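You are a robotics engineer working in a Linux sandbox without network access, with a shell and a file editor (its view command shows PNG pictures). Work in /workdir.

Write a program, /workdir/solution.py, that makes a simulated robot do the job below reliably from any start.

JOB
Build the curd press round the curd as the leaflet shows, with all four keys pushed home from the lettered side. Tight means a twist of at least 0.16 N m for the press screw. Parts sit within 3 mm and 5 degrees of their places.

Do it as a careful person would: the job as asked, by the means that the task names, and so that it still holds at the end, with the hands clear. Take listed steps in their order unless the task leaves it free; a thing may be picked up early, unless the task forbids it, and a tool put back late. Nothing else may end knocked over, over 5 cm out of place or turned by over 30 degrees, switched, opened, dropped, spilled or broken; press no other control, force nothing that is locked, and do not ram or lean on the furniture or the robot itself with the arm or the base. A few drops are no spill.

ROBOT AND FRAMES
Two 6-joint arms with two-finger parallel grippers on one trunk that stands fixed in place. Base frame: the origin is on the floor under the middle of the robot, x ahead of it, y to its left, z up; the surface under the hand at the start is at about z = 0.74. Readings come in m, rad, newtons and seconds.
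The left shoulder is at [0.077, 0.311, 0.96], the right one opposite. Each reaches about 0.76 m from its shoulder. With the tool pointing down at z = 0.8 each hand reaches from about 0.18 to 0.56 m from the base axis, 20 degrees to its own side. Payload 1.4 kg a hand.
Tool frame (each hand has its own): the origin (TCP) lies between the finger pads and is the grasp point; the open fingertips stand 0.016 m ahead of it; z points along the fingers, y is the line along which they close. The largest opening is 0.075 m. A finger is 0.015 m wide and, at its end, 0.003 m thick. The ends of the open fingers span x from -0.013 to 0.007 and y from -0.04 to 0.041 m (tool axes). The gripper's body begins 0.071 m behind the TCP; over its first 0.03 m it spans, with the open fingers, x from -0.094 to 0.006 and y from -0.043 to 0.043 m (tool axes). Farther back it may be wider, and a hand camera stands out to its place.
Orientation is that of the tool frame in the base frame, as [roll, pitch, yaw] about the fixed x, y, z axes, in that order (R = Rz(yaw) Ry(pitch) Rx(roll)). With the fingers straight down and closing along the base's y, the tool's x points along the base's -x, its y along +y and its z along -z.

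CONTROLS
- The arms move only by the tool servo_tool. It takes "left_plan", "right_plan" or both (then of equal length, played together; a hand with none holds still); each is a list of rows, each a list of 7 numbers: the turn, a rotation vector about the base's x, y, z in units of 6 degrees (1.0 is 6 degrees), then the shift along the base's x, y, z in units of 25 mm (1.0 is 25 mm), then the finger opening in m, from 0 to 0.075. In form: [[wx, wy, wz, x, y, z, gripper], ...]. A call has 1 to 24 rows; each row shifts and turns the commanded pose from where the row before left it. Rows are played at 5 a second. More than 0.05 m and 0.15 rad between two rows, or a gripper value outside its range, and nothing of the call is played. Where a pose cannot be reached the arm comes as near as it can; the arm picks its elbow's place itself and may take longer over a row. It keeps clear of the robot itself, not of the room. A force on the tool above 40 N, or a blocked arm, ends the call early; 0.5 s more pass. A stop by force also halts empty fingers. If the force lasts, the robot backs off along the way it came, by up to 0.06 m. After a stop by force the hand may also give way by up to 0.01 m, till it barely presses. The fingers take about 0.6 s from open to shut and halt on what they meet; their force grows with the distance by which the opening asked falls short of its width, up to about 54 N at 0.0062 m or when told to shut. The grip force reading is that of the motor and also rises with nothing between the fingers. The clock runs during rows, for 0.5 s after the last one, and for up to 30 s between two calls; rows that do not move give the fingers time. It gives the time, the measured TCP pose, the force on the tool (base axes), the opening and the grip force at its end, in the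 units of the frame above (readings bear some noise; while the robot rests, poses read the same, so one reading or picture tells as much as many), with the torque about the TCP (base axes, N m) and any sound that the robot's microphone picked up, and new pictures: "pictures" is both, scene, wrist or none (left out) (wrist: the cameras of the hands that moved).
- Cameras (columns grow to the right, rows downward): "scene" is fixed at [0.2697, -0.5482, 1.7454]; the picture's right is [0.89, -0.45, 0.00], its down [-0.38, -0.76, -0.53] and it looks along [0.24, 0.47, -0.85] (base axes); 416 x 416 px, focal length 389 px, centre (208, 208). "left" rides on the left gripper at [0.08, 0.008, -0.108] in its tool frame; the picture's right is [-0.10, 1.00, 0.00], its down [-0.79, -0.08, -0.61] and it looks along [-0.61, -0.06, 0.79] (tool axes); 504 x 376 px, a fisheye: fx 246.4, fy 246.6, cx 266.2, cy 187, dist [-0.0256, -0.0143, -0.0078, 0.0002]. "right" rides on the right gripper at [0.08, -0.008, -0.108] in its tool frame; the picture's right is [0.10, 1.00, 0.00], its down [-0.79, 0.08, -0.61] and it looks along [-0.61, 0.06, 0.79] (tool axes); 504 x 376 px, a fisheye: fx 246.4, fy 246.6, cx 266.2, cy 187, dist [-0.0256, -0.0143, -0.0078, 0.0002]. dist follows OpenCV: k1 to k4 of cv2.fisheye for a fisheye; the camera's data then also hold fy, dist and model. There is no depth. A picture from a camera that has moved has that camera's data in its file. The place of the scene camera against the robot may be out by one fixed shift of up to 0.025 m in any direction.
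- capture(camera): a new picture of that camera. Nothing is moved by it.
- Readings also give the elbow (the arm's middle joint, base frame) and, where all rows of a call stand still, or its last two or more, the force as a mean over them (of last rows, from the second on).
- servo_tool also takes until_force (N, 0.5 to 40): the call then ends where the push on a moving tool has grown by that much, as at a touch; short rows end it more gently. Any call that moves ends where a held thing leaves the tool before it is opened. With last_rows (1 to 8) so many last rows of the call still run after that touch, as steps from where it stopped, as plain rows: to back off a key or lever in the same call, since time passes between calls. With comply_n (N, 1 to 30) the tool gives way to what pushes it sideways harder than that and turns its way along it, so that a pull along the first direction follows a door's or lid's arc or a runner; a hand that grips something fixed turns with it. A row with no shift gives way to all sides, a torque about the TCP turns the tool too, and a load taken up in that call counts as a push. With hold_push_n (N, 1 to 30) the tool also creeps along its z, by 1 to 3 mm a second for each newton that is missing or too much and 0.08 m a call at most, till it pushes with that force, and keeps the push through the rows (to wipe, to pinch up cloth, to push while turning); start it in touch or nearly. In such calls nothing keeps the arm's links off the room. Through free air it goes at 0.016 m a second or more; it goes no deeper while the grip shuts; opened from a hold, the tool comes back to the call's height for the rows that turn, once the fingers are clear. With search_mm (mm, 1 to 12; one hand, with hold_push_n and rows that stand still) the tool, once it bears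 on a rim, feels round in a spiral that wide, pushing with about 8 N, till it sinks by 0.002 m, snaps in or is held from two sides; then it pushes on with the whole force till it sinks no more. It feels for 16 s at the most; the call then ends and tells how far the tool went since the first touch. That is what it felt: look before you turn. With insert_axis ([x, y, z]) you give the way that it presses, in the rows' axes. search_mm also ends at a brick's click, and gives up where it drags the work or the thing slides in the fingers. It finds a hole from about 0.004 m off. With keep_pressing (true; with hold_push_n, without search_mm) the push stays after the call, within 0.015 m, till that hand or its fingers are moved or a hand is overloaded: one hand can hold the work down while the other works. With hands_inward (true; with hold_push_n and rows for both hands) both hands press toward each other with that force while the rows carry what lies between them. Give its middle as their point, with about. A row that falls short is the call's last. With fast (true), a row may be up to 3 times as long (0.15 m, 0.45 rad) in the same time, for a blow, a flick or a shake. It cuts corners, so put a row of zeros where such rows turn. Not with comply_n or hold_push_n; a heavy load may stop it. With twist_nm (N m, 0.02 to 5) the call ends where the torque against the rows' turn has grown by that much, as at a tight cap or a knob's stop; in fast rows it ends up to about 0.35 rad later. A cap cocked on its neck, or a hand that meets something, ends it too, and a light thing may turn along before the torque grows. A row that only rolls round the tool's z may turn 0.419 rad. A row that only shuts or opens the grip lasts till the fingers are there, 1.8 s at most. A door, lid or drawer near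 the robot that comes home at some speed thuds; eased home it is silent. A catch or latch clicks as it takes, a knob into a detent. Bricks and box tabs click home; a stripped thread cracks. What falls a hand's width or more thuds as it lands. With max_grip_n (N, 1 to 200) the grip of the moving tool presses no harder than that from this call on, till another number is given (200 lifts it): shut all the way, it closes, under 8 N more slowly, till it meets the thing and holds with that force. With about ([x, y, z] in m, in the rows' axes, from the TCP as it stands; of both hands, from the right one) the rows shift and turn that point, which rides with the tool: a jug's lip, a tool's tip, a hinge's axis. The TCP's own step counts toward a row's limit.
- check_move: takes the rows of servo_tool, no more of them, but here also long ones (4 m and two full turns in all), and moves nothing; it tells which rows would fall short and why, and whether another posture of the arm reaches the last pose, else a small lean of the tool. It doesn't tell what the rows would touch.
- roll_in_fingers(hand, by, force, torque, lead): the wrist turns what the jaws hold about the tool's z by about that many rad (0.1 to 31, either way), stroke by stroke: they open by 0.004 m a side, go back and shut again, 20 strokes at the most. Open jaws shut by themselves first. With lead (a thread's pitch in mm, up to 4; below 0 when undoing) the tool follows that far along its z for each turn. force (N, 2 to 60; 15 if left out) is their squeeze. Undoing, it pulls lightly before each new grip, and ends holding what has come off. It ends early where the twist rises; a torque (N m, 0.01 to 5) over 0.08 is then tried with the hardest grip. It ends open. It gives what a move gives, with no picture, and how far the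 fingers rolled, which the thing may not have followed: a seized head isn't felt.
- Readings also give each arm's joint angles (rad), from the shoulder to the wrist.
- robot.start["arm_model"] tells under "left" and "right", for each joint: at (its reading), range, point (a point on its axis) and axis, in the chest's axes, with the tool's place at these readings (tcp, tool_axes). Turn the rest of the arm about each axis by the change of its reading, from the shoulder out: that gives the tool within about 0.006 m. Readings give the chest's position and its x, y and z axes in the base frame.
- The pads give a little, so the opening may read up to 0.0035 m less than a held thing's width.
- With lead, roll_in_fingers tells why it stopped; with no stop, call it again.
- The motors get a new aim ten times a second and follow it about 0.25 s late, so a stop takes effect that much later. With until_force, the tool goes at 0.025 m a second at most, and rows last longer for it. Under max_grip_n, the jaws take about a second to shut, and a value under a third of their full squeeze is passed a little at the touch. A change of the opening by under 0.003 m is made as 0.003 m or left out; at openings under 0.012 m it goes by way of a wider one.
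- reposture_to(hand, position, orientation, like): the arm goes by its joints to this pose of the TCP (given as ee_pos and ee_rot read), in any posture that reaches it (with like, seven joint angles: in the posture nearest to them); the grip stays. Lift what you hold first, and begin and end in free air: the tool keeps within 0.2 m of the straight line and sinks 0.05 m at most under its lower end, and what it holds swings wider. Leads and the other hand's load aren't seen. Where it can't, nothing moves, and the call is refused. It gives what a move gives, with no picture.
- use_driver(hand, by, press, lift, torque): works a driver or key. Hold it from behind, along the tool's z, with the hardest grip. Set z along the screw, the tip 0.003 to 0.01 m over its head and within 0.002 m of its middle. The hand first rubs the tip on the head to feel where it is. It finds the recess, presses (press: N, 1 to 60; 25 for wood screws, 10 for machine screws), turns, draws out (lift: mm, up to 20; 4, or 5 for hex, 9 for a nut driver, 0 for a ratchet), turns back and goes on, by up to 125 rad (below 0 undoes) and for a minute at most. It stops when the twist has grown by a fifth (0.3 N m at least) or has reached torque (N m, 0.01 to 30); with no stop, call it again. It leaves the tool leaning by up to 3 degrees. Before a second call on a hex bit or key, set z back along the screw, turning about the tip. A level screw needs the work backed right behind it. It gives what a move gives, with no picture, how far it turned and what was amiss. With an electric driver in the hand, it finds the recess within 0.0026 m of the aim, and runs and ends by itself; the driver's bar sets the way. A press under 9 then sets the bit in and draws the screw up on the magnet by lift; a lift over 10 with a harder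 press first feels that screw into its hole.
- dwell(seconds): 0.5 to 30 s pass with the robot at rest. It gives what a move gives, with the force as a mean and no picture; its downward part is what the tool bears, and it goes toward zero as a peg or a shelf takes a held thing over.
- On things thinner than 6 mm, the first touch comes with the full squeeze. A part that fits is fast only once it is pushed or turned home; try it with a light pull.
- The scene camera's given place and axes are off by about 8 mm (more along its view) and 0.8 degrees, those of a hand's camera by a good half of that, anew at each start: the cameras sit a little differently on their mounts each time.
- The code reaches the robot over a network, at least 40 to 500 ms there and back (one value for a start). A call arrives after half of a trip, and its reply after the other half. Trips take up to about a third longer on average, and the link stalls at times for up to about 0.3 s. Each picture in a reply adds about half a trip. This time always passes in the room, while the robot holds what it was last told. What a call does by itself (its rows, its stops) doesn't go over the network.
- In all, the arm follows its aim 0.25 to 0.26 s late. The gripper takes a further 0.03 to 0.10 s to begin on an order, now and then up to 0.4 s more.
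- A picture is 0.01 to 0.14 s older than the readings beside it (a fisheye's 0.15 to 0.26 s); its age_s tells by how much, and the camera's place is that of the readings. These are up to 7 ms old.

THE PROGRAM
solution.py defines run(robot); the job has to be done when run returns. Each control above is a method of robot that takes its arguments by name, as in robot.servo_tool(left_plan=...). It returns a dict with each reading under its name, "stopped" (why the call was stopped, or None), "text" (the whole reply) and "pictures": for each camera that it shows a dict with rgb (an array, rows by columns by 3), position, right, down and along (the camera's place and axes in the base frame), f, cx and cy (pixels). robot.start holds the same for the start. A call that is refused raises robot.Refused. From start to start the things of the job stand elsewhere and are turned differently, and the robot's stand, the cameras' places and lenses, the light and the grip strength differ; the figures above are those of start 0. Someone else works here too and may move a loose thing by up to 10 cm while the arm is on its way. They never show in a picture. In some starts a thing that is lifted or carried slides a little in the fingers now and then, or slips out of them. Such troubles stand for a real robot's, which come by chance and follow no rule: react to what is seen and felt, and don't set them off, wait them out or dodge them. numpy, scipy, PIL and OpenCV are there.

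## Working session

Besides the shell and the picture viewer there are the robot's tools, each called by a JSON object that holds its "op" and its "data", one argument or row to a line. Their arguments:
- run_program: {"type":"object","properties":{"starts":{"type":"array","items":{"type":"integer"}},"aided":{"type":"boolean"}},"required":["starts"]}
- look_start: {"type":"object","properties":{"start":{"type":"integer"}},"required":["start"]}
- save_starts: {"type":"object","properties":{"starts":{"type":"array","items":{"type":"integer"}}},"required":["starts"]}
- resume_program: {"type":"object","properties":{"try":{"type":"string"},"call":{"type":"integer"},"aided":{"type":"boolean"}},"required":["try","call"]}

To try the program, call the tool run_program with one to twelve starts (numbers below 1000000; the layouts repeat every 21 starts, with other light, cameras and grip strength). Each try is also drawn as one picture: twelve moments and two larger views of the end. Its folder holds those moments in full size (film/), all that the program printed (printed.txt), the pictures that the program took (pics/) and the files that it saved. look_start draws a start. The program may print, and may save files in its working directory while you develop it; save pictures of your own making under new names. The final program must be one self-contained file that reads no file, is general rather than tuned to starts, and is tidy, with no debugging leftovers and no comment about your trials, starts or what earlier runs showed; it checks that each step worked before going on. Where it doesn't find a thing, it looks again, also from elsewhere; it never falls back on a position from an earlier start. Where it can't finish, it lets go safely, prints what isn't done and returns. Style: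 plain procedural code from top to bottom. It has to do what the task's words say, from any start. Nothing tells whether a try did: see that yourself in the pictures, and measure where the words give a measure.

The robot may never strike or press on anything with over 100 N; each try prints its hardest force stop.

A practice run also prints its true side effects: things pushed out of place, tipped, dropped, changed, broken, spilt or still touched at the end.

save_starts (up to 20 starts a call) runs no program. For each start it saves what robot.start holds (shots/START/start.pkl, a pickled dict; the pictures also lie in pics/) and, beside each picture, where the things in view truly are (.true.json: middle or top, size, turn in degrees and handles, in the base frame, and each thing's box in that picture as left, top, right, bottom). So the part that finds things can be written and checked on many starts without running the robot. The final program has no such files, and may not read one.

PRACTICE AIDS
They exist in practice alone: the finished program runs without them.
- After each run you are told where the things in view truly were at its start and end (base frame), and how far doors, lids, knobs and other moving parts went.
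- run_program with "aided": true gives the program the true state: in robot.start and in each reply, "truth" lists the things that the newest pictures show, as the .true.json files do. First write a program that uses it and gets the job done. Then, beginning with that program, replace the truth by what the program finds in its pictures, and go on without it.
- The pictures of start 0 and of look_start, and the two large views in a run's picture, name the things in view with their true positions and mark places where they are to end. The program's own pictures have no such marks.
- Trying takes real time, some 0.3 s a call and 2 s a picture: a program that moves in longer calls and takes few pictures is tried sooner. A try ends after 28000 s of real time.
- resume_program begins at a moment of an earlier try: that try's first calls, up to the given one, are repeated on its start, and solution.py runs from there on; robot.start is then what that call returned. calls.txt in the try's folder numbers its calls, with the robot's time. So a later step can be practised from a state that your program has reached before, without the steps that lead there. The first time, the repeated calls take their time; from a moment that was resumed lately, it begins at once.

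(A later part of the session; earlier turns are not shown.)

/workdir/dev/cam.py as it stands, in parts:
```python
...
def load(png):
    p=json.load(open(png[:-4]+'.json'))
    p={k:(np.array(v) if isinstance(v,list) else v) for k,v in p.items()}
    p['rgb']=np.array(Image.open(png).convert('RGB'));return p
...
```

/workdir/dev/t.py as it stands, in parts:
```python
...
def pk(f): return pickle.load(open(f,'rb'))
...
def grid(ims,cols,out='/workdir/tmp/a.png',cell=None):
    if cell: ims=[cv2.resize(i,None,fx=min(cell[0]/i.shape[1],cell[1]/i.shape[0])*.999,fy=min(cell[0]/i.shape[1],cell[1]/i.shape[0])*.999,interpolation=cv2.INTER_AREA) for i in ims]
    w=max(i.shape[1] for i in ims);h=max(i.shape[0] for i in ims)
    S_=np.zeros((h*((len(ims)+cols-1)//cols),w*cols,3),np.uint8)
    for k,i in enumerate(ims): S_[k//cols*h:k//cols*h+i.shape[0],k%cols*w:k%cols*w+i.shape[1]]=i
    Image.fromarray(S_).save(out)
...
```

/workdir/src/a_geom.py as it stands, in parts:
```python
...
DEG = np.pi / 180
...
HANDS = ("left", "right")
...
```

View /workdir/start0/pics/000_scene.png

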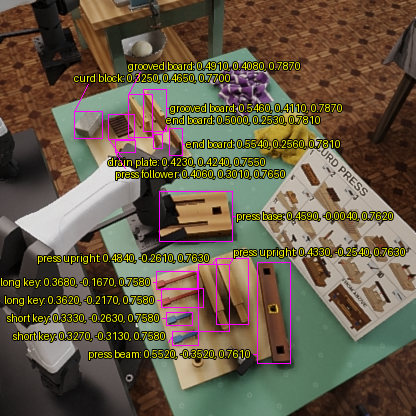

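```bash
cd /workdir && cat dev/calib1.py dev/calib2.py dev/m_parts.py dev/close0.py; ls runs runs/003_start0 runs/003_start0/pics runs/004_start0 | head -80; ls shots/0 shots/0/pics; python3 -c "
import json,glob
print(open(glob.glob('shots/0/pics/*scene*.true.json')[0]).read()[:3500])"
```

```text
exec(open('/workdir/dev/t.py').read())
D=[o for o in pk('dev/calib0.pkl') if o['score']>.6 and o['length']>400]
print(len(D))
def chain(hand,q):
    s=SIDE[hand];R=rz(-s*q[0]);p=shoulder(hand);ax=[-s*Z];pts=[p.copy()];p=p+.02*R[:,0]
    for angle,link in ((q[1],UPPER_ARM),(q[2]-np.pi/2,FOREARM),(q[3]-np.pi/2,-WRIST*Z)):
        ax.append(R[:,1]);pts.append(p);R=R@ry(angle);p=p+R@link
    ax.append(s*R[:,0]);pts.append(p);R=R@rx(s*(q[4]-np.pi/2));ax.append(s*R[:,2]);pts.append(p);R=R@rz(s*q[5])@DOWN
    return np.array(ax),np.array(pts),frame(p+R@WRIST_TO_TCP,R)
def grav(hand,q):
    ax,pts,T=chain(hand,q)
    ms=[(1,1.4,(pts[1]+pts[2])/2),(2,1.0,(pts[2]+pts[3])/2),(3,.45,(pts[3]+pts[4])/2),(4,.4,pts[4]+T[:3,2]*.02),(5,.7,carry(T,[-.04,0,-.09]))]
    return np.array([sum(np.cross(c-pts[j],[0,0,-9.81*m])@ax[j] for k,m,c in ms if k>=j) for j in range(6)])
def jac(hand,q):
    ax,pts,T=chain(hand,q);return np.vstack([ax.T,np.cross(ax,T[:3,3]-pts).T])
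for o in D:
    o['q']=joints_for(o['h'],o['read']);o['g']=grav(o['h'],o['q']);o['tau']=jac(o['h'],o['q'])[3:].T@o['F']
    o['C']=np.linalg.inv(o['info'])
def run(feat,sig,label,show=False):
  allr=[];P=[]
  for s in (1,3,5,6,10,13):
    for h in HANDS:
      O=[o for o in D if o['s']==s and o['h']==h]
      def res(x,raw=False):
        out=[]
        for o in O:
            dq,dm=feat(o,x)
            TB=nudged(o['TB'],np.r_[0,0,x[-3],x[-2],x[-1],0])
            seen=forward(h,o['q']+dq)@nudged(np.eye(4),dm)@o['m']@o['seen']
            e=gap(TB,seen)
            out.append(e/np.r_[[DEG]*3,[MM]*3] if raw else np.linalg.cholesky(np.linalg.inv(4*o['C']+np.diag(np.r_[[.2*DEG]*3,[.7*MM]*3]**2))).T@e)
        return np.array(out) if raw else np.r_[np.ravel(out),x/np.r_[sig,.3*DEG,.3*MM,.3*MM]]
      r=least_squares(res,np.zeros(len(sig)+3),loss='soft_l1',x_scale=np.r_[sig,.3*DEG,.3*MM,.3*MM]);e=res(r.x,True);allr.append(e);P.append(r.x[:-3])
      if show: print(s,h[0],len(O),np.round(r.x[:-3]/DEG,2),np.round(np.median(abs(e),0)*1.48,2))
  e=np.vstack(allr);print(label,np.round(np.median(abs(e),0)*1.48,2),np.round(np.percentile(abs(e),90,0),2));return np.array(P)
if __name__=='__main__':
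  z=np.zeros(6)
  run(lambda o,x:(x[:6],z),np.r_[[2*DEG]*6],'off',True)
  run(lambda o,x:(x[:6]+x[6:12]*o['g'],z),np.r_[[2*DEG]*6,1e-4,.3*DEG,.3*DEG,1*DEG,1*DEG,1*DEG],'off+sag',True)
  run(lambda o,x:(x[:6]+x[6:12]*np.tanh(o['g']/.05),z),np.r_[[2*DEG]*6,[1*DEG]*6],'off+lash',True)
  run(lambda o,x:(x[:6],x[6:12]),np.r_[[2*DEG]*6,[1*DEG]*3,[3*MM]*3],'off+mount',True)
_n=__name__;__name__="x";exec(open("/workdir/dev/calib1.py").read());__name__=_n
U=np.r_[[DEG]*3,[MM]*3]
def about(J,p,to): # twist columns at p -> at to
    J=J.copy();J[3:]+=np.cross(J[:3].T,to-p).T;return J
for o in D:
    T=o['read'];o['obj']=T@o['m']@o['seen'];c=o['obj'][:3,3]
    o['J']=about(jac(o['h'],o['q']),T[:3,3],c);o['e']=gap(o['obj'],o['TB'])
    o['Jm']=about(np.kron(np.eye(2),T[:3,:3]),T[:3,3],c)
    cam=T@o['m'];o['Jc']=about(np.kron(np.eye(2),cam[:3,:3]),cam[:3,3],c);o['Js']=np.r_[0,0,0,c-cam[:3,3]]
    o['W']=np.linalg.cholesky(np.linalg.inv(3*o['C']+o['J']@o['J'].T*(.1*DEG)**2+np.diag(np.r_[[.1*DEG]*3,[.3*MM]*3]**2))).T
for s in (1,3,5,6,10,13):
  for h in HANDS:
    for o in D:
      if o['s']==s and o['h']==h:
        p=pk(f"runs/006_start{s}/r{o['k']-1:03d}.pkl") if o['k']>1 else pk(f'shots/{s}/start.pkl')
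        o['dir']=np.tanh((o['q']-np.delete(p[h+'_joint angles'],2))/.02)
G=[[o for o in D if o['s']==s and o['h']==h] for s in (1,3,5,6,10,13) for h in HANDS]
F={'off':lambda o:o['J']*1.5*DEG,'sag':lambda o:o['J']*o['g']*np.array([0,.2,.3,.7,1,1])*DEG,'lash':lambda o:o['J']*np.tanh(o['g']/.05)*.5*DEG,
'gain':lambda o:o['J']*(o['q']-[0,.8,1.5,1,1.57,0])*.015,'sin':lambda o:np.hstack([o['J']*np.sin(o['q']),o['J']*np.cos(o['q'])])*1*DEG,
'sin2':lambda o:np.hstack([o['J']*np.sin(2*o['q']),o['J']*np.cos(2*o['q'])])*.5*DEG,
'mount':lambda o:o['Jm']*np.r_[[.5*DEG]*3,[2*MM]*3],'scale':lambda o:o['Js'][:,None]*.01,'dir':lambda o:o['J']*o['dir']*.3*DEG,
'root':lambda o:np.eye(6)*np.r_[[.5*DEG]*3,[3*MM]*3],'tau':lambda o:o['J']*o['tau']*.2*DEG,
'tb':lambda o:np.eye(6)[:,2:5]*[.3*DEG,.3*MM,.3*MM]}
def ev(names,show=False):
    L=0;E=[];XS=[]
    for O in G:
        A=np.vstack([o['W']@np.hstack([F[n](o) for n in names+['tb']]) for o in O]);b=np.concatenate([o['W']@o['e'] for o in O])
        w=np.ones(len(b))
        for _ in range(6):
            H=A.T@(A*w[:,None])+np.eye(A.shape[1]);x=np.linalg.solve(H,A.T@(w*b));r=b-A@x;w=1/(1+r*r/6)
        L+=(6*np.log(1+r*r/6)).sum()+x@x+np.linalg.slogdet(H)[1]
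        E+=[np.linalg.solve(o['W'],r[6*i:6*i+6])/U for i,o in enumerate(O)];XS.append(x)
        if show: print(O[0]['s'],O[0]['h'][0],np.round(x[:-3],1))
    print(names,round(L),np.round(np.median(np.abs(E),0)*1.48,2),np.round(np.percentile(np.abs(E),90,0),2));return L
if __name__=="__main__":
  cur=['off'];ev(cur)
  for it in range(4):
    sc={n:ev(cur+[n]) for n in F if n not in cur+['tb']};cur.append(min(sc,key=sc.get));print()
  ev(cur,True)
__name__='x';exec(open('/workdir/dev/close0.py').read())
V=load004()
def plate(L=88,W=57,H=11,p=12,gw=3,gd=3): return shape([block(L,W,0,H)],[block(gw,70,H-gd,20,x=p*(i-2.5)) for i in range(6)])
def curd(L=84,W=54,H=40): return shape([block(L,W,0,H)])
def gb(L=140,W=14,H=74,gx=50,gw=11,gd=5): return shape([block(L,W,0,H)],[block(gw,10,-1,90,x=gx*s,y=W/2+5-gd) for s in BOTH])
def eb(L=70,W=10,H=62): return shape([block(L,W,0,H)])
def fol(L=88,W=59,h=10,H=31,r=14,ri=9.5): return shape([block(L,W,0,h)],rounds=[(0,0,r,h,H),(0,0,ri,H,H)])
def pad(r=9,H=19): return shape([],rounds=[(0,0,r,0,H)])
def upr(W=26,H=178,sh=128,tw=20,tw2=20,k1=14,k2=155,kw=9,kh=9): return shape([block(W,W,0,sh),block(tw,tw2,sh,H)],[block(kw,40,k-kh/2,k+kh/2) for k in(k1,k2)])
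def key(L=110,hw=16,hl=20,w=8,h=8): return shape([block(hl,hw,-hw/2,hw/2,x=-hl/2),block(L-hl,w,-h/2,h/2,x=(L-hl)/2)])
def skey(L=64,**k): return key(L=L,**k)
def beam(L=250,W=40,H=22,hx=100,hw=21,hw2=21,n=20,r=8): return shape([block(L,W,0,H)],[block(hw,hw2,-1,30,x=hx*s) for s in BOTH],rounds=[(0,0,r,H,H)],lines=[((a*n/2,b*n/2,H),(-b*n/2,a*n/2,H)) for a in BOTH for b in BOTH])
def lying(c,yaw,half): 
    R=rz(yaw*DEG)@rx(np.pi/2);return frame(np.array(c)-R[:,2]*half,R)
def up(c,yaw):
    R=rz(yaw*DEG)@rx(np.pi/2)@rz(np.pi/2);return frame(np.array(c)-R[:,2]*.089,R)
def ky(c,L): return frame(np.array(c)-rz(-7*DEG)[:,0]*(L/2-.02),rz(-7*DEG))
things={'plate':(plate,[frame([.423,.424,.75],rz(-87*DEG))],[15,16,18,19,20]),
'curd':(curd,[frame([.325,.465,.75],rz(42*DEG))],[14,18,20]),
'gb':(gb,[frame([.491,.408,.75],rz(-87*DEG)),frame([.546,.411,.75],rz(-87*DEG))],[16,17,19,20]),
'eb':(eb,[frame([.5,.253,.75],rz(-87*DEG)),frame([.554,.256,.75],rz(-87*DEG))],[16,17,19,21]),
'fol':(fol,[frame([.406,.301,.75],rz(-87*DEG))],[14,15,16,18,20,21]),
'pad':(pad,[frame([.352,.25,.75])],[14,15,18,21]),
'upr':(upr,[up([.433,-.254,.763],-7),up([.484,-.261,.763],-7)],[3,4,5,6,7,9]),
'key':(key,[ky([.368,-.167,.758],.11),ky([.362,-.217,.758],.11)],[0,1,8,9]),
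'skey':(skey,[ky([.333,-.263,.758],.064),ky([.327,-.313,.758],.064)],[0,1,2,8]),
'beam':(beam,[frame([.552,-.352,.75],rz(68*DEG))],[3,4,5,6,7])}
import inspect
ims=[];OBS={}
for n in sys.argv[1:]:
    make,Ts,idx=things[n];F=make();obs=[]
    for i in idx:
        v=V[i];T0=Ts[0]
        corr=nudged(v.pose,np.zeros(6))
        best=None
        for st in slides(v,F,T0,30,count=8):
            f=fit(v,F,st,firmness(3,12),blurs=(4,3,2,1.5,1,.7,.7),prior=T0)
            sc=f.score-.004*f.strain;ps=[f.pose]
            if len(Ts)>1:
                oth=[(F,f.pose)]
                f2=fit(v,F,f.pose@inv(Ts[0])@Ts[1],firmness(2,3),oth);sc+=f2.score;ps.append(f2.pose)
            if best is None or sc>best[0]: best=(sc,ps)
        ps=best[1]
        for j,p in enumerate(ps): obs.append([v,p,[(F,q) for k,q in enumerate(ps) if k!=j]])
    par={k:p.default for k,p in inspect.signature(key if n=='skey' else make).parameters.items()}
    if n=='skey':par['L']=64
    fixed={'plate':'L','curd':'L','gb':'L','eb':'L','fol':'L','pad':'r','upr':'H','key':'L','skey':'L','beam':'L'}[n]
    print(n,end=' ');par=measure(make,par,{k:3 for k in par if k!=fixed},obs,blurs=(3,2.5,2,1.5,1,1,.7,.7));F=make(**par);OBS[n]=[(V.index(o[0]) if False else [k for k,u in enumerate(V) if u is o[0]][0],o[1]) for o in obs]
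    for k in range(0,len(obs),len(Ts))[:4]:
        o=obs[k:k+len(Ts)];b=np.array([around(o[0][0],F,x[1],6) for x in o])
        ims.append(overlay(o[0][0],[(F,x[1]) for x in o],4,[*b[:,:2].min(0),*b[:,2:].max(0)]))
    while len(ims)%4: ims.append(np.zeros((50,50,3),np.uint8))
    pickle.dump(OBS[n],open(f'tmp/obs_{n}.pkl','wb'))
grid(ims,4,cell=(500,380))
exec(open('/workdir/dev/t.py').read())
M=pk('dev/mounts.pkl')
def load004():
    V=[]
    fs=sorted(glob.glob('runs/004_start0/snap*.pkl'))[:24];mt={}
    for f in fs:
        d=pk(f);h='left' if 'left' in f else 'right'
        v=make_view(d['r']['pictures'][h])
        if h not in mt: mt[h]=find_mount(v,h,.075)
        mask_gripper(v,h,.075,mt[h]);v.read=read_pose(d['last'],h);v.pose=v.read@mt[h];v.h=h;v.m=mt[h];v.q=np.delete(d['last'][h+'_joint angles'],2);V.append(v)
    return V
TB=frame([.459,-.004,.785],rz(-20*DEG))
if __name__=='__main__':
    V=load004();ims=[];obs=[]
    for i in (10,11,12,13,22,23):
        v=V[i]
        f=max([fit(v,BASE,st,firmness(4,30),blurs=(6,5,4,3,2,1.5,1,.7,.7),prior=TB) for st in slides(v,BASE,TB,36,count=5)],key=lambda f:f.score)
        print(i,f.score,gap(TB,f.pose)/np.r_[[DEG]*3,[MM]*3]);obs.append([v,f.pose,()])
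        if i<12: ims.append((255*(face(v,f.pose,[-140,-65,5],X,-Z,280,55,.2)/255)**.6).astype(np.uint8))
        if i>20: ims.append((255*(face(v,f.pose,[140,65,5],-X,-Z,280,55,.2)/255)**.6).astype(np.uint8))
    ims.append(face(obs[2][0],obs[2][1],[-140,70,0],X,-Y,280,140,.2))
    Image.fromarray(np.vstack(ims)).save('tmp/a.png')
    def make(H,mx,kw,kh,kz,md):
        return shape([block(270,130,-H,0)],[block(26.2,26.2,-md,1,x=100*s) for s in BOTH]+[block(140.6,14.5,-12,1,y=37.4*s) for s in BOTH]+[block(90,62,-4,1)]+[block(kw,110,-kz-kh/2,-kz+kh/2,x=mx*s,y=-20) for s in BOTH],step=2)
    par=dict(H=40,mx=100,kw=9,kh=9,kz=18,md=32);measure(make,par,{k:2 for k in par},obs)
runs:
002_start1
003_start0
004_start0
005_start0
006_start1
006_start10
006_start13
006_start3
006_start5
006_start6
007_start0
007_start1
007_start2
007_start3

runs/003_start0:
calls.txt
film
film.png
pics
printed.txt
snap001_right.pkl
snap002_right.pkl
snap003_right.pkl
snap004_right.pkl
snap005_right.pkl
snap006_right.pkl
snap007_right.pkl
snap008_right.pkl
snap009_right.pkl
snap010_right.pkl
snap011_right.pkl
snap012_right.pkl
snap013_right.pkl
snap014_right.pkl
snap015_scene.pkl
solution.py

runs/003_start0/pics:
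000_left.json
000_left.png
000_right.json
000_right.png
000_scene.json
000_scene.png
007_right.json
007_right.png
009_right.json
009_right.png
012_right.json
012_right.png
014_right.json
014_right.png
016_right.json
016_right.png
019_right.json
019_right.png
021_right.json
021_right.png
024_right.json
024_right.png
026_right.json
026_right.png
028_right.json
028_right.png
031_right.json
031_right.png
034_right.json
034_right.png
036_right.json
036_right.png
038_right.json
038_right.png
041_scene.json
041_scene.png

runs/004_start0:
calls.txt
film
shots/0:
pics
start.pkl

shots/0/pics:
000_left.json
000_left.png
000_left.true.json
000_right.json
000_right.png
000_right.true.json
000_scene.json
000_scene.png
000_scene.true.json
{"time_s": 0.0, "things": [{"name": "press base", "centre": [0.459, -0.004, 0.762], "size": [0.27, 0.13, 0.045], "yaw": -20.0, "tilt": 0, "foot_top_z": [0.74, 0.785], "box": [159, 191, 232, 241]}, {"name": "drain plate", "centre": [0.423, 0.424, 0.755], "size": [0.088, 0.057, 0.011], "yaw": -87.0, "tilt": 0, "foot_top_z": [0.75, 0.761], "box": [108, 114, 134, 139]}, {"name": "curd block", "centre": [0.325, 0.465, 0.77], "size": [0.084, 0.054, 0.04], "yaw": 42.0, "tilt": 0, "foot_top_z": [0.75, 0.79], "box": [74, 111, 102, 138]}, {"name": "grooved board", "centre": [0.546, 0.411, 0.787], "size": [0.14, 0.014, 0.074], "yaw": -87.0, "tilt": 0, "foot_top_z": [0.75, 0.824], "box": [143, 89, 166, 131]}, {"name": "end board", "centre": [0.554, 0.256, 0.781], "size": [0.07, 0.01, 0.062], "yaw": -87.0, "tilt": 0, "foot_top_z": [0.75, 0.812], "box": [169, 128, 182, 155]}, {"name": "press upright", "centre": [0.484, -0.261, 0.763], "size": [0.026, 0.026, 0.178], "yaw": 99.0, "tilt": 90, "foot_top_z": [0.75, 0.776], "box": [216, 258, 248, 324]}, {"name": "grooved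 board", "centre": [0.491, 0.408, 0.787], "size": [0.14, 0.014, 0.074], "yaw": -87.0, "tilt": 0, "foot_top_z": [0.75, 0.824], "box": [128, 94, 152, 137]}, {"name": "end board", "centre": [0.5, 0.253, 0.781], "size": [0.07, 0.01, 0.062], "yaw": -87.0, "tilt": 0, "foot_top_z": [0.75, 0.812], "box": [153, 134, 162, 148]}, {"name": "press upright", "centre": [0.433, -0.254, 0.763], "size": [0.026, 0.026, 0.178], "yaw": 99.0, "tilt": 90, "foot_top_z": [0.75, 0.776], "box": [198, 264, 229, 331]}, {"name": "long key", "centre": [0.368, -0.167, 0.758], "size": [0.016, 0.016, 0.11], "yaw": -97.0, "tilt": 90, "foot_top_z": [0.75, 0.766], "box": [156, 271, 197, 289]}, {"name": "long key", "centre": [0.362, -0.217, 0.758], "size": [0.016, 0.016, 0.11], "yaw": -97.0, "tilt": 90, "foot_top_z": [0.75, 0.766], "box": [161, 288, 203, 307]}, {"name": "short key", "centre": [0.333, -0.263, 0.758], "size": [0.016, 0.016, 0.064], "yaw": -97.0, "tilt": 90, "foot_top_z": [0.75, 0.766], "box": [166, 312, 192, 325]}, {"name": "short key", "centre": [0.327, -0.313, 0.758], "size": [0.016, 0.016, 0.064], "yaw": -97.0, "tilt": 90, "foot_top_z": [0.75, 0.766], "box": [172, 331, 198, 345]}, {"name": "press follower", "centre": [0.406, 0.301, 0.765], "size": [0.088, 0.059, 0.031], "yaw": -87.0, "tilt": 0, "foot_top_z": [0.75, 0.781], "box": [115, 140, 135, 152]}, {"name": "thrust pad", "centre": [0.352, 0.25, 0.759], "size": [0.018, 0.018, 0.019], "yaw": -32.0, "tilt": 0, "foot_top_z": [0.75, 0.769]}, {"name": "press beam", "centre": [0.552, -0.352, 0.761], "size": [0.25, 0.04, 0.022], "yaw": 68.0, "tilt": 0, "foot_top_z": [0.75, 0.772], "box": [257, 262, 290, 363]}]}
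```

```bash
cd /workdir && cat > dev/x1.py <<'E'
exec(open('/workdir/dev/t.py').read())
ims=[np.array(Image.open(f).convert('RGB')) for f in sorted(glob.glob('runs/003_start0/pics/*right.png'))[1:]]
grid(ims[:12],4)
ims=[np.array(Image.open(f).convert('RGB')) for f in sorted(glob.glob('runs/004_start0/pics/*t.png'))[2:]]
print(len(ims))
grid(ims[:24],6,out='tmp/b.png',cell=(336,251))
E
python3 dev/x1.py; ls tmp
```

```text
24
a.png
b.png
c.png
obs_beam.pkl
obs_curd.pkl
obs_eb.pkl
obs_fol.pkl
obs_gb.pkl
obs_key.pkl
obs_pad.pkl
obs_plate.pkl
obs_skey.pkl
obs_upr.pkl
```

View /workdir/tmp/a.png

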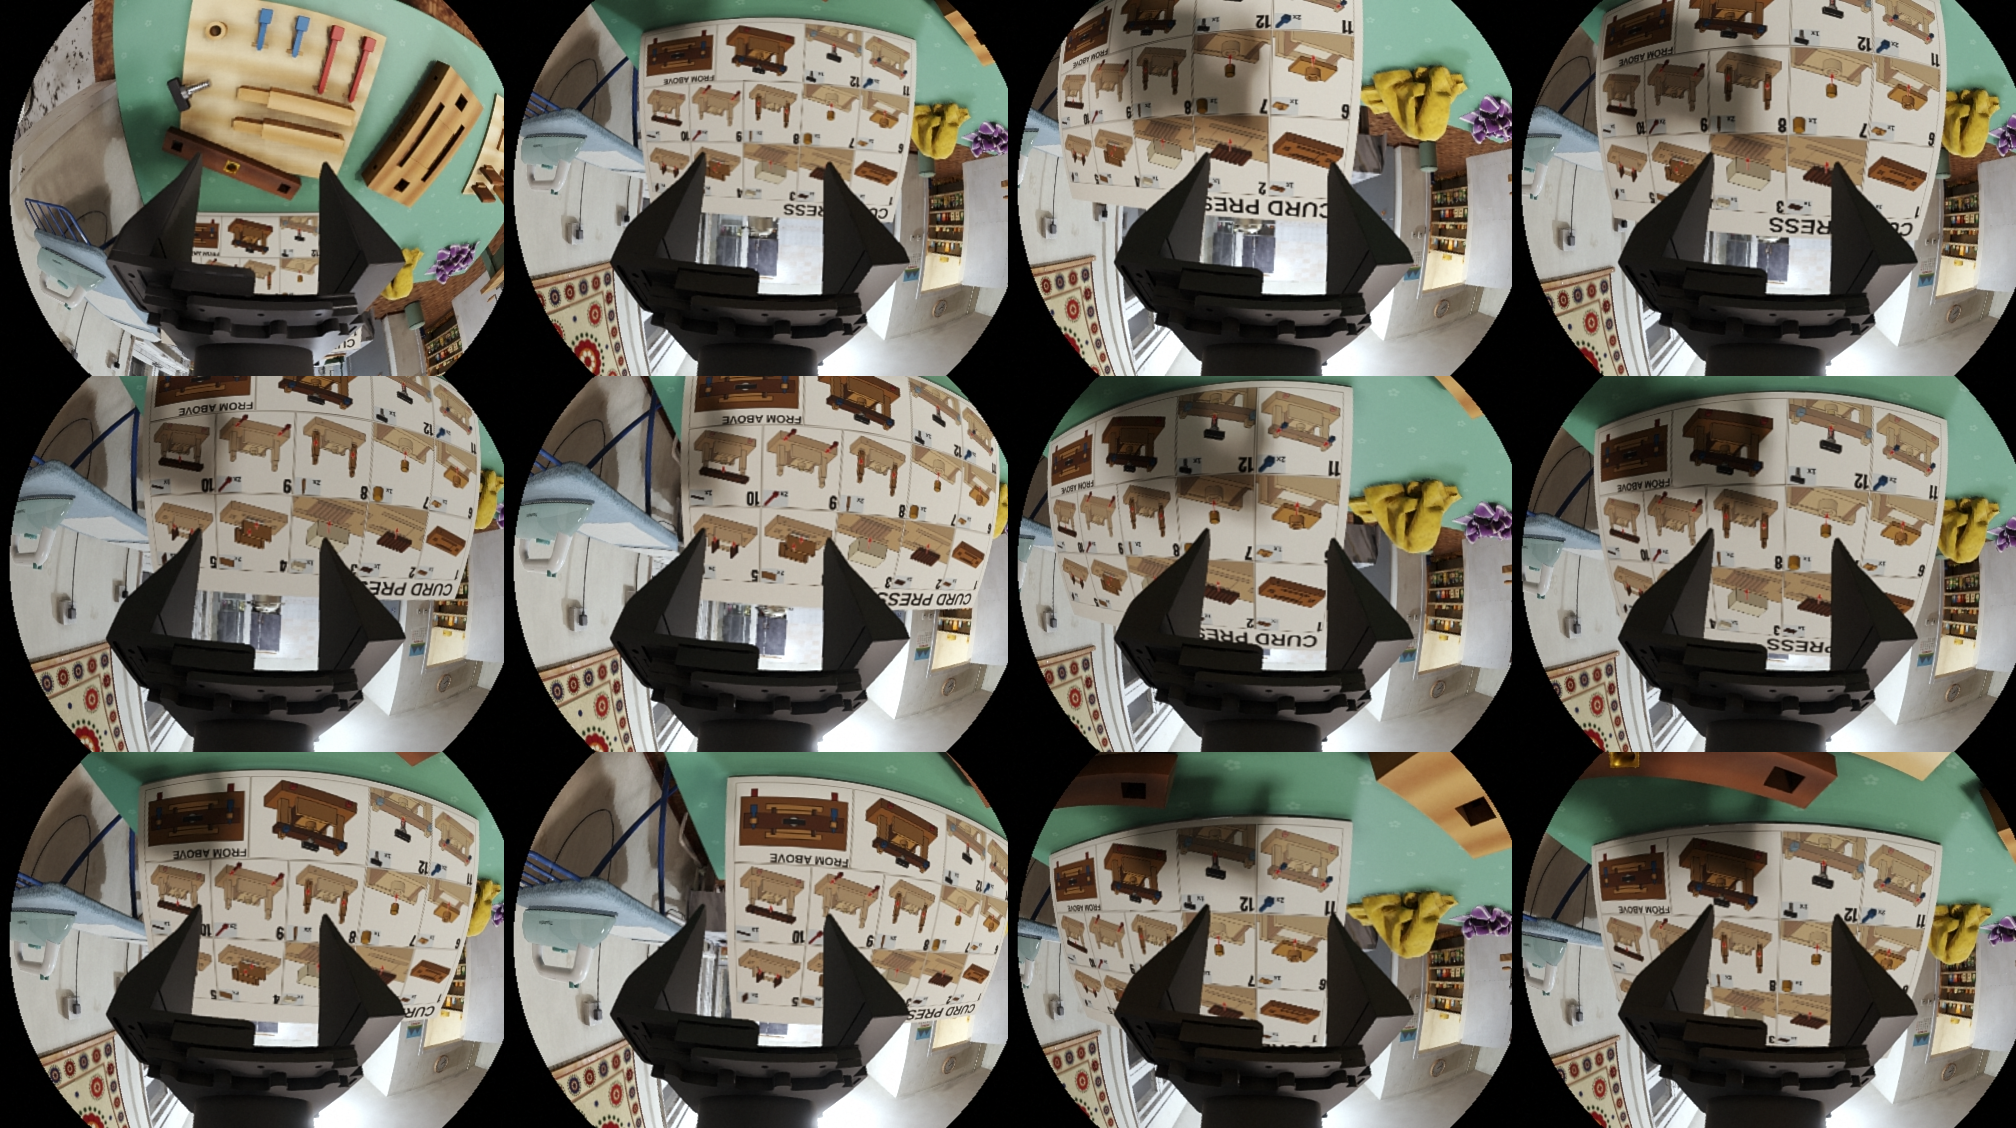

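View /workdir/tmp/b.png

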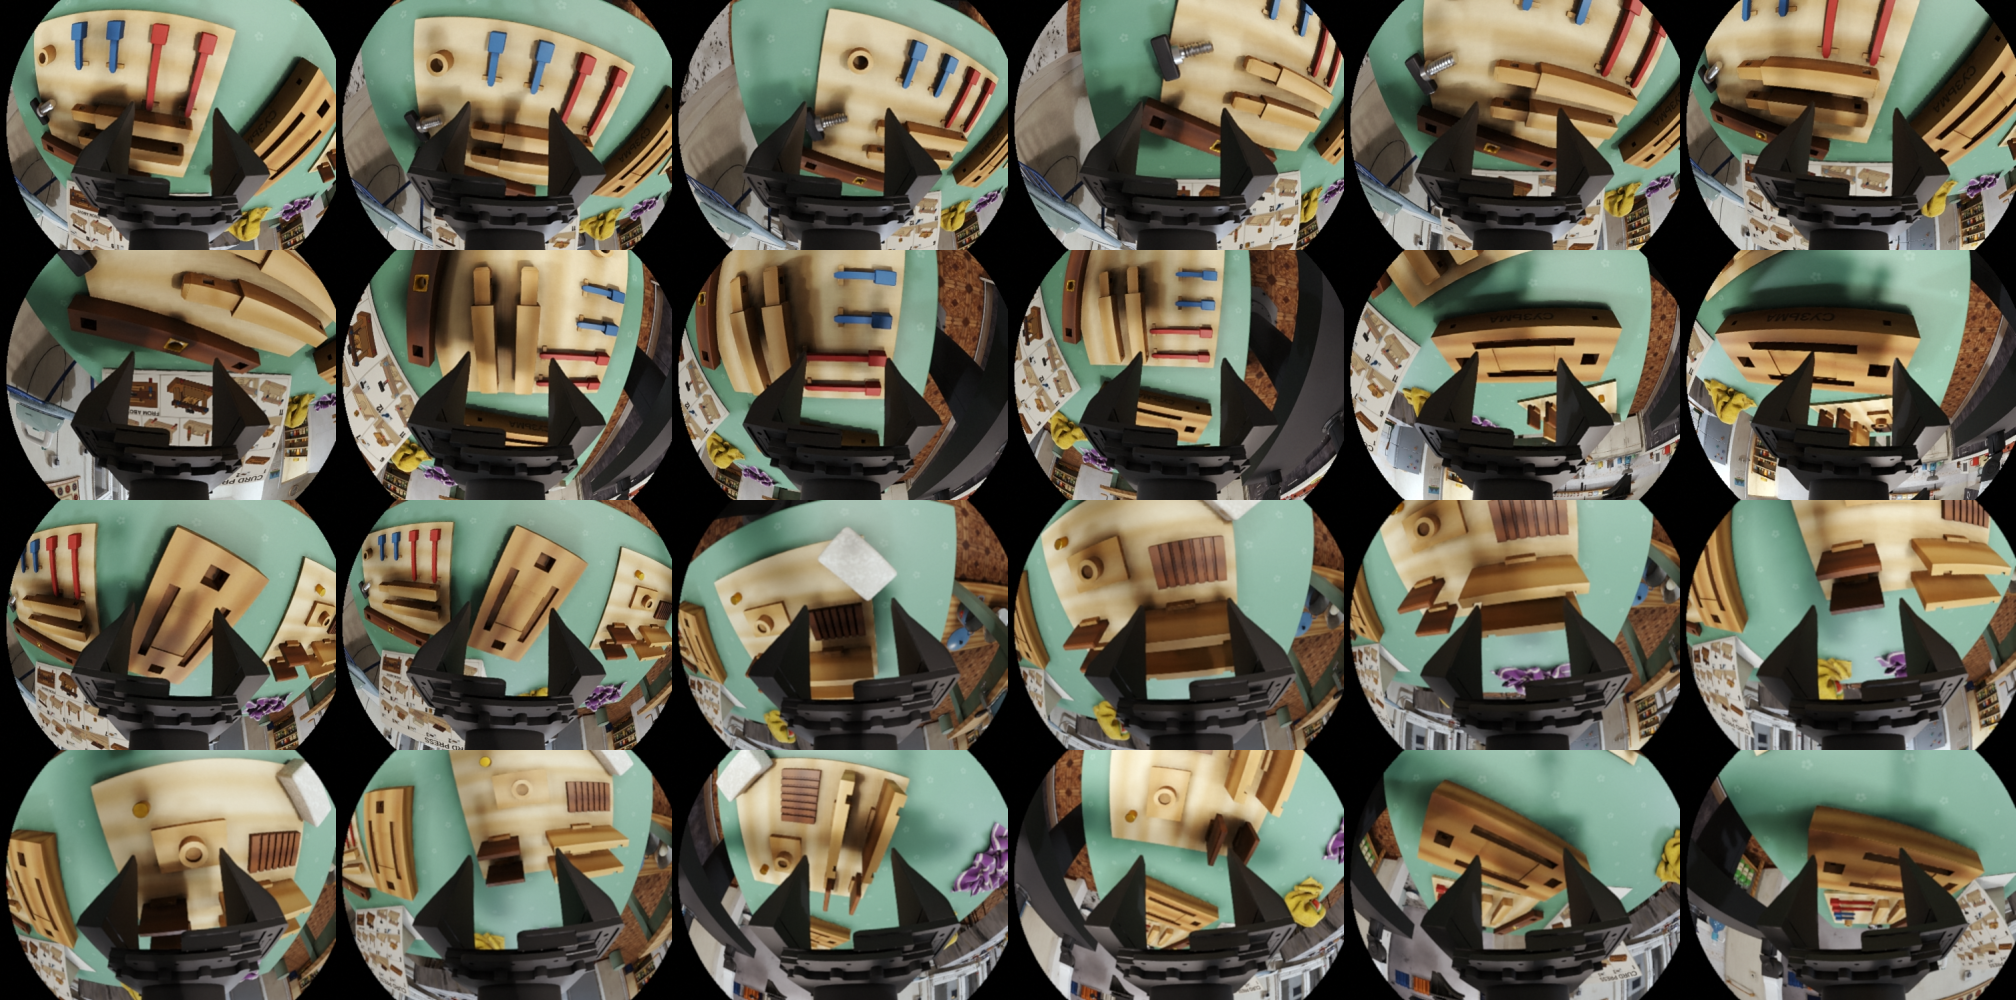

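```bash
cd /workdir && cat > dev/x1.py <<'E'
exec(open('/workdir/dev/t.py').read())
ims=[]
for s in (3,6):
  for h in HANDS:
    for k in (1,2,3):
        r=pk(f'runs/006_start{s}/r{k:03d}.pkl');ims.append(r['pictures'][h]['rgb'])
        if s==3:print(h,k,r[h+'_ee_pos'],np.array(r[h+'_ee_rot'])/DEG)
grid(ims,3)
for s in range(20):
    st=pk(f'shots/{s}/start.pkl');T=json.load(open(f'shots/{s}/pics/000_scene.true.json'))['things']
    d={t['name']:t for t in T}
    print(s,np.round(st['left_ee_pos'],2),np.round(st['right_ee_pos'],2),*[f"{n[-5:]} {d[n]['centre'][0]:.2f},{d[n]['centre'][1]:.2f},{d[n]['yaw']:.0f}" for n in ('press base','press beam','curd block','drain plate','press follower','thrust pad') if n in d],sep='|')
E
python3 dev/x1.py
```

```text
left 1 [0.3597, 0.3003, 1.0002] [180.023   0.344 179.737]
left 2 [0.4194, 0.3009, 0.9794] [-179.909   14.381 -179.68 ]
left 3 [0.3613, 0.161, 0.9711] [179.794   5.386 130.405]
right 1 [0.36, -0.2996, 1.0004] [-179.794    0.115  179.68 ]
right 2 [0.4191, -0.2993, 0.9787] [ 179.909   14.381 -179.794]
right 3 [0.3608, -0.1615, 0.9714] [-179.966    5.615 -130.119]
0|[0.26 0.46 1.01]|[ 0.31 -0.14  0.98]| base 0.46,-0.00,-20| beam 0.55,-0.35,68|block 0.33,0.47,42|plate 0.42,0.42,-87|lower 0.41,0.30,-87|t pad 0.35,0.25,-32
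1|[0.32 0.23 0.98]|[ 0.28 -0.44  0.97]| base 0.50,0.08,44| beam 0.58,-0.28,-103|block 0.34,0.39,3|plate 0.47,0.47,-90|lower 0.42,0.27,3|t pad 0.64,0.30,61
2|[0.29 0.43 0.97]|[ 0.32 -0.23  0.98]| base 0.47,-0.05,27| beam 0.61,-0.42,-99|block 0.37,0.37,23|plate 0.49,0.34,-95|lower 0.40,0.13,-25|t pad 0.63,0.11,20
3|[0.26 0.47 0.97]|[ 0.31 -0.12  0.98]| base 0.53,0.04,18| beam 0.60,-0.33,-97|block 0.33,0.40,-85|plate 0.47,0.42,-90|lower 0.45,0.19,180|t pad 0.65,0.29,-91
4|[0.27 0.45 0.97]|[ 0.29 -0.17  1.  ]| base 0.51,-0.02,-85| beam 0.60,-0.34,-92|block 0.36,0.36,-95|plate 0.47,0.37,4|lower 0.49,0.21,-66|t pad 0.40,0.17,-49
5|[0.28 0.43 0.97]|[ 0.28 -0.18  1.02]| base 0.51,-0.05,14| beam 0.60,-0.44,81|block 0.39,0.33,-93|plate 0.48,0.32,73|lower 0.47,0.11,89|t pad 0.37,0.15,73
6|[0.28 0.43 0.97]|[ 0.34 -0.2   0.98]| base 0.57,-0.02,7| beam 0.60,-0.41,-96|block 0.36,0.37,-144|plate 0.48,0.38,85|lower 0.44,0.11,-7
7|[0.29 0.16 1.02]|[ 0.31 -0.12  0.98]| base 0.43,0.04,32| beam 0.53,-0.27,-92|block 0.30,0.49,70|plate 0.41,0.46,25|lower 0.41,0.26,164|t pad 0.58,0.30,137
8|[0.27 0.45 0.97]|[ 0.29 -0.17  1.01]| base 0.45,-0.02,-91| beam 0.56,-0.33,-89|block 0.30,0.42,-75|plate 0.42,0.37,-87|lower 0.42,0.25,-87|t pad 0.37,0.20,-3
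9|[0.28 0.44 0.97]|[ 0.3  -0.15  0.98]| base 0.45,-0.01,-11| beam 0.60,-0.44,-96|block 0.34,0.38,-36|plate 0.47,0.41,-114|lower 0.41,0.24,79|t pad 0.51,0.33,-175
10|[0.27 0.45 0.98]|[ 0.31 -0.13  0.98]| base 0.50,-0.04,-15| beam 0.59,-0.33,-93|block 0.33,0.37,-95|plate 0.44,0.38,-74|lower 0.65,0.15,95|t pad 0.39,0.17,-148
11|[0.28 0.42 0.98]|[ 0.31 -0.24  0.98]| base 0.43,-0.08,-164| beam 0.58,-0.41,-104|block 0.35,0.39,107|plate 0.47,0.32,-90|lower 0.47,0.20,-90|t pad 0.64,0.27,92
12|[0.35 0.19 0.98]|[ 0.26 -0.09  1.  ]| base 0.52,0.06,-165| beam 0.54,-0.29,-88|block 0.28,0.44,13|plate 0.41,0.43,-96|lower 0.31,0.33,-117|t pad 0.57,0.19,85
13|[0.26 0.47 0.97]|[ 0.32 -0.11  0.98]| base 0.52,0.03,103| beam 0.54,-0.28,-90|block 0.32,0.47,-104|plate 0.42,0.42,-90|lower 0.41,0.27,127|t pad 0.33,0.21,-152
14|[0.26 0.46 0.97]|[ 0.31 -0.11  0.98]| base 0.48,0.01,168| beam 0.62,-0.37,95|block 0.36,0.46,-87|plate 0.45,0.42,-77|lower 0.44,0.29,75|t pad 0.63,0.35,101
15|[0.28 0.44 0.97]|[ 0.3  -0.16  0.98]| base 0.51,-0.06,6| beam 0.58,-0.33,-80|block 0.36,0.40,-85|plate 0.46,0.38,-88|lower 0.46,0.22,-43|t pad 0.38,0.30,-106
16|[0.26 0.07 1.  ]|[ 0.25 -0.48  0.97]| base 0.47,-0.01,-89| beam 0.56,-0.35,-99|block 0.32,0.41,74|plate 0.30,0.26,156|lower 0.42,0.25,-89|t pad 0.41,0.17,-167
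17|[0.29 0.42 0.97]|[ 0.34 -0.27  0.98]| base 0.50,-0.08,-29| beam 0.54,-0.50,171|block 0.37,0.36,6|plate 0.45,0.37,-85|lower 0.49,0.19,-88|t pad 0.40,0.11,-8
18|[0.24 0.49 1.01]|[ 0.28 -0.44  1.02]| base 0.52,0.08,37| beam 0.63,-0.26,-97|block 0.38,0.36,-78|plate 0.51,0.47,-90|lower 0.48,0.34,-3|t pad 0.52,0.26,-10
19|[0.28 0.44 0.97]|[ 0.29 -0.16  0.98]| base 0.44,-0.05,22| beam 0.54,-0.32,-82|block 0.31,0.44,-53|plate 0.42,0.37,-91|lower 0.41,0.28,4|t pad 0.31,0.14,-77
```

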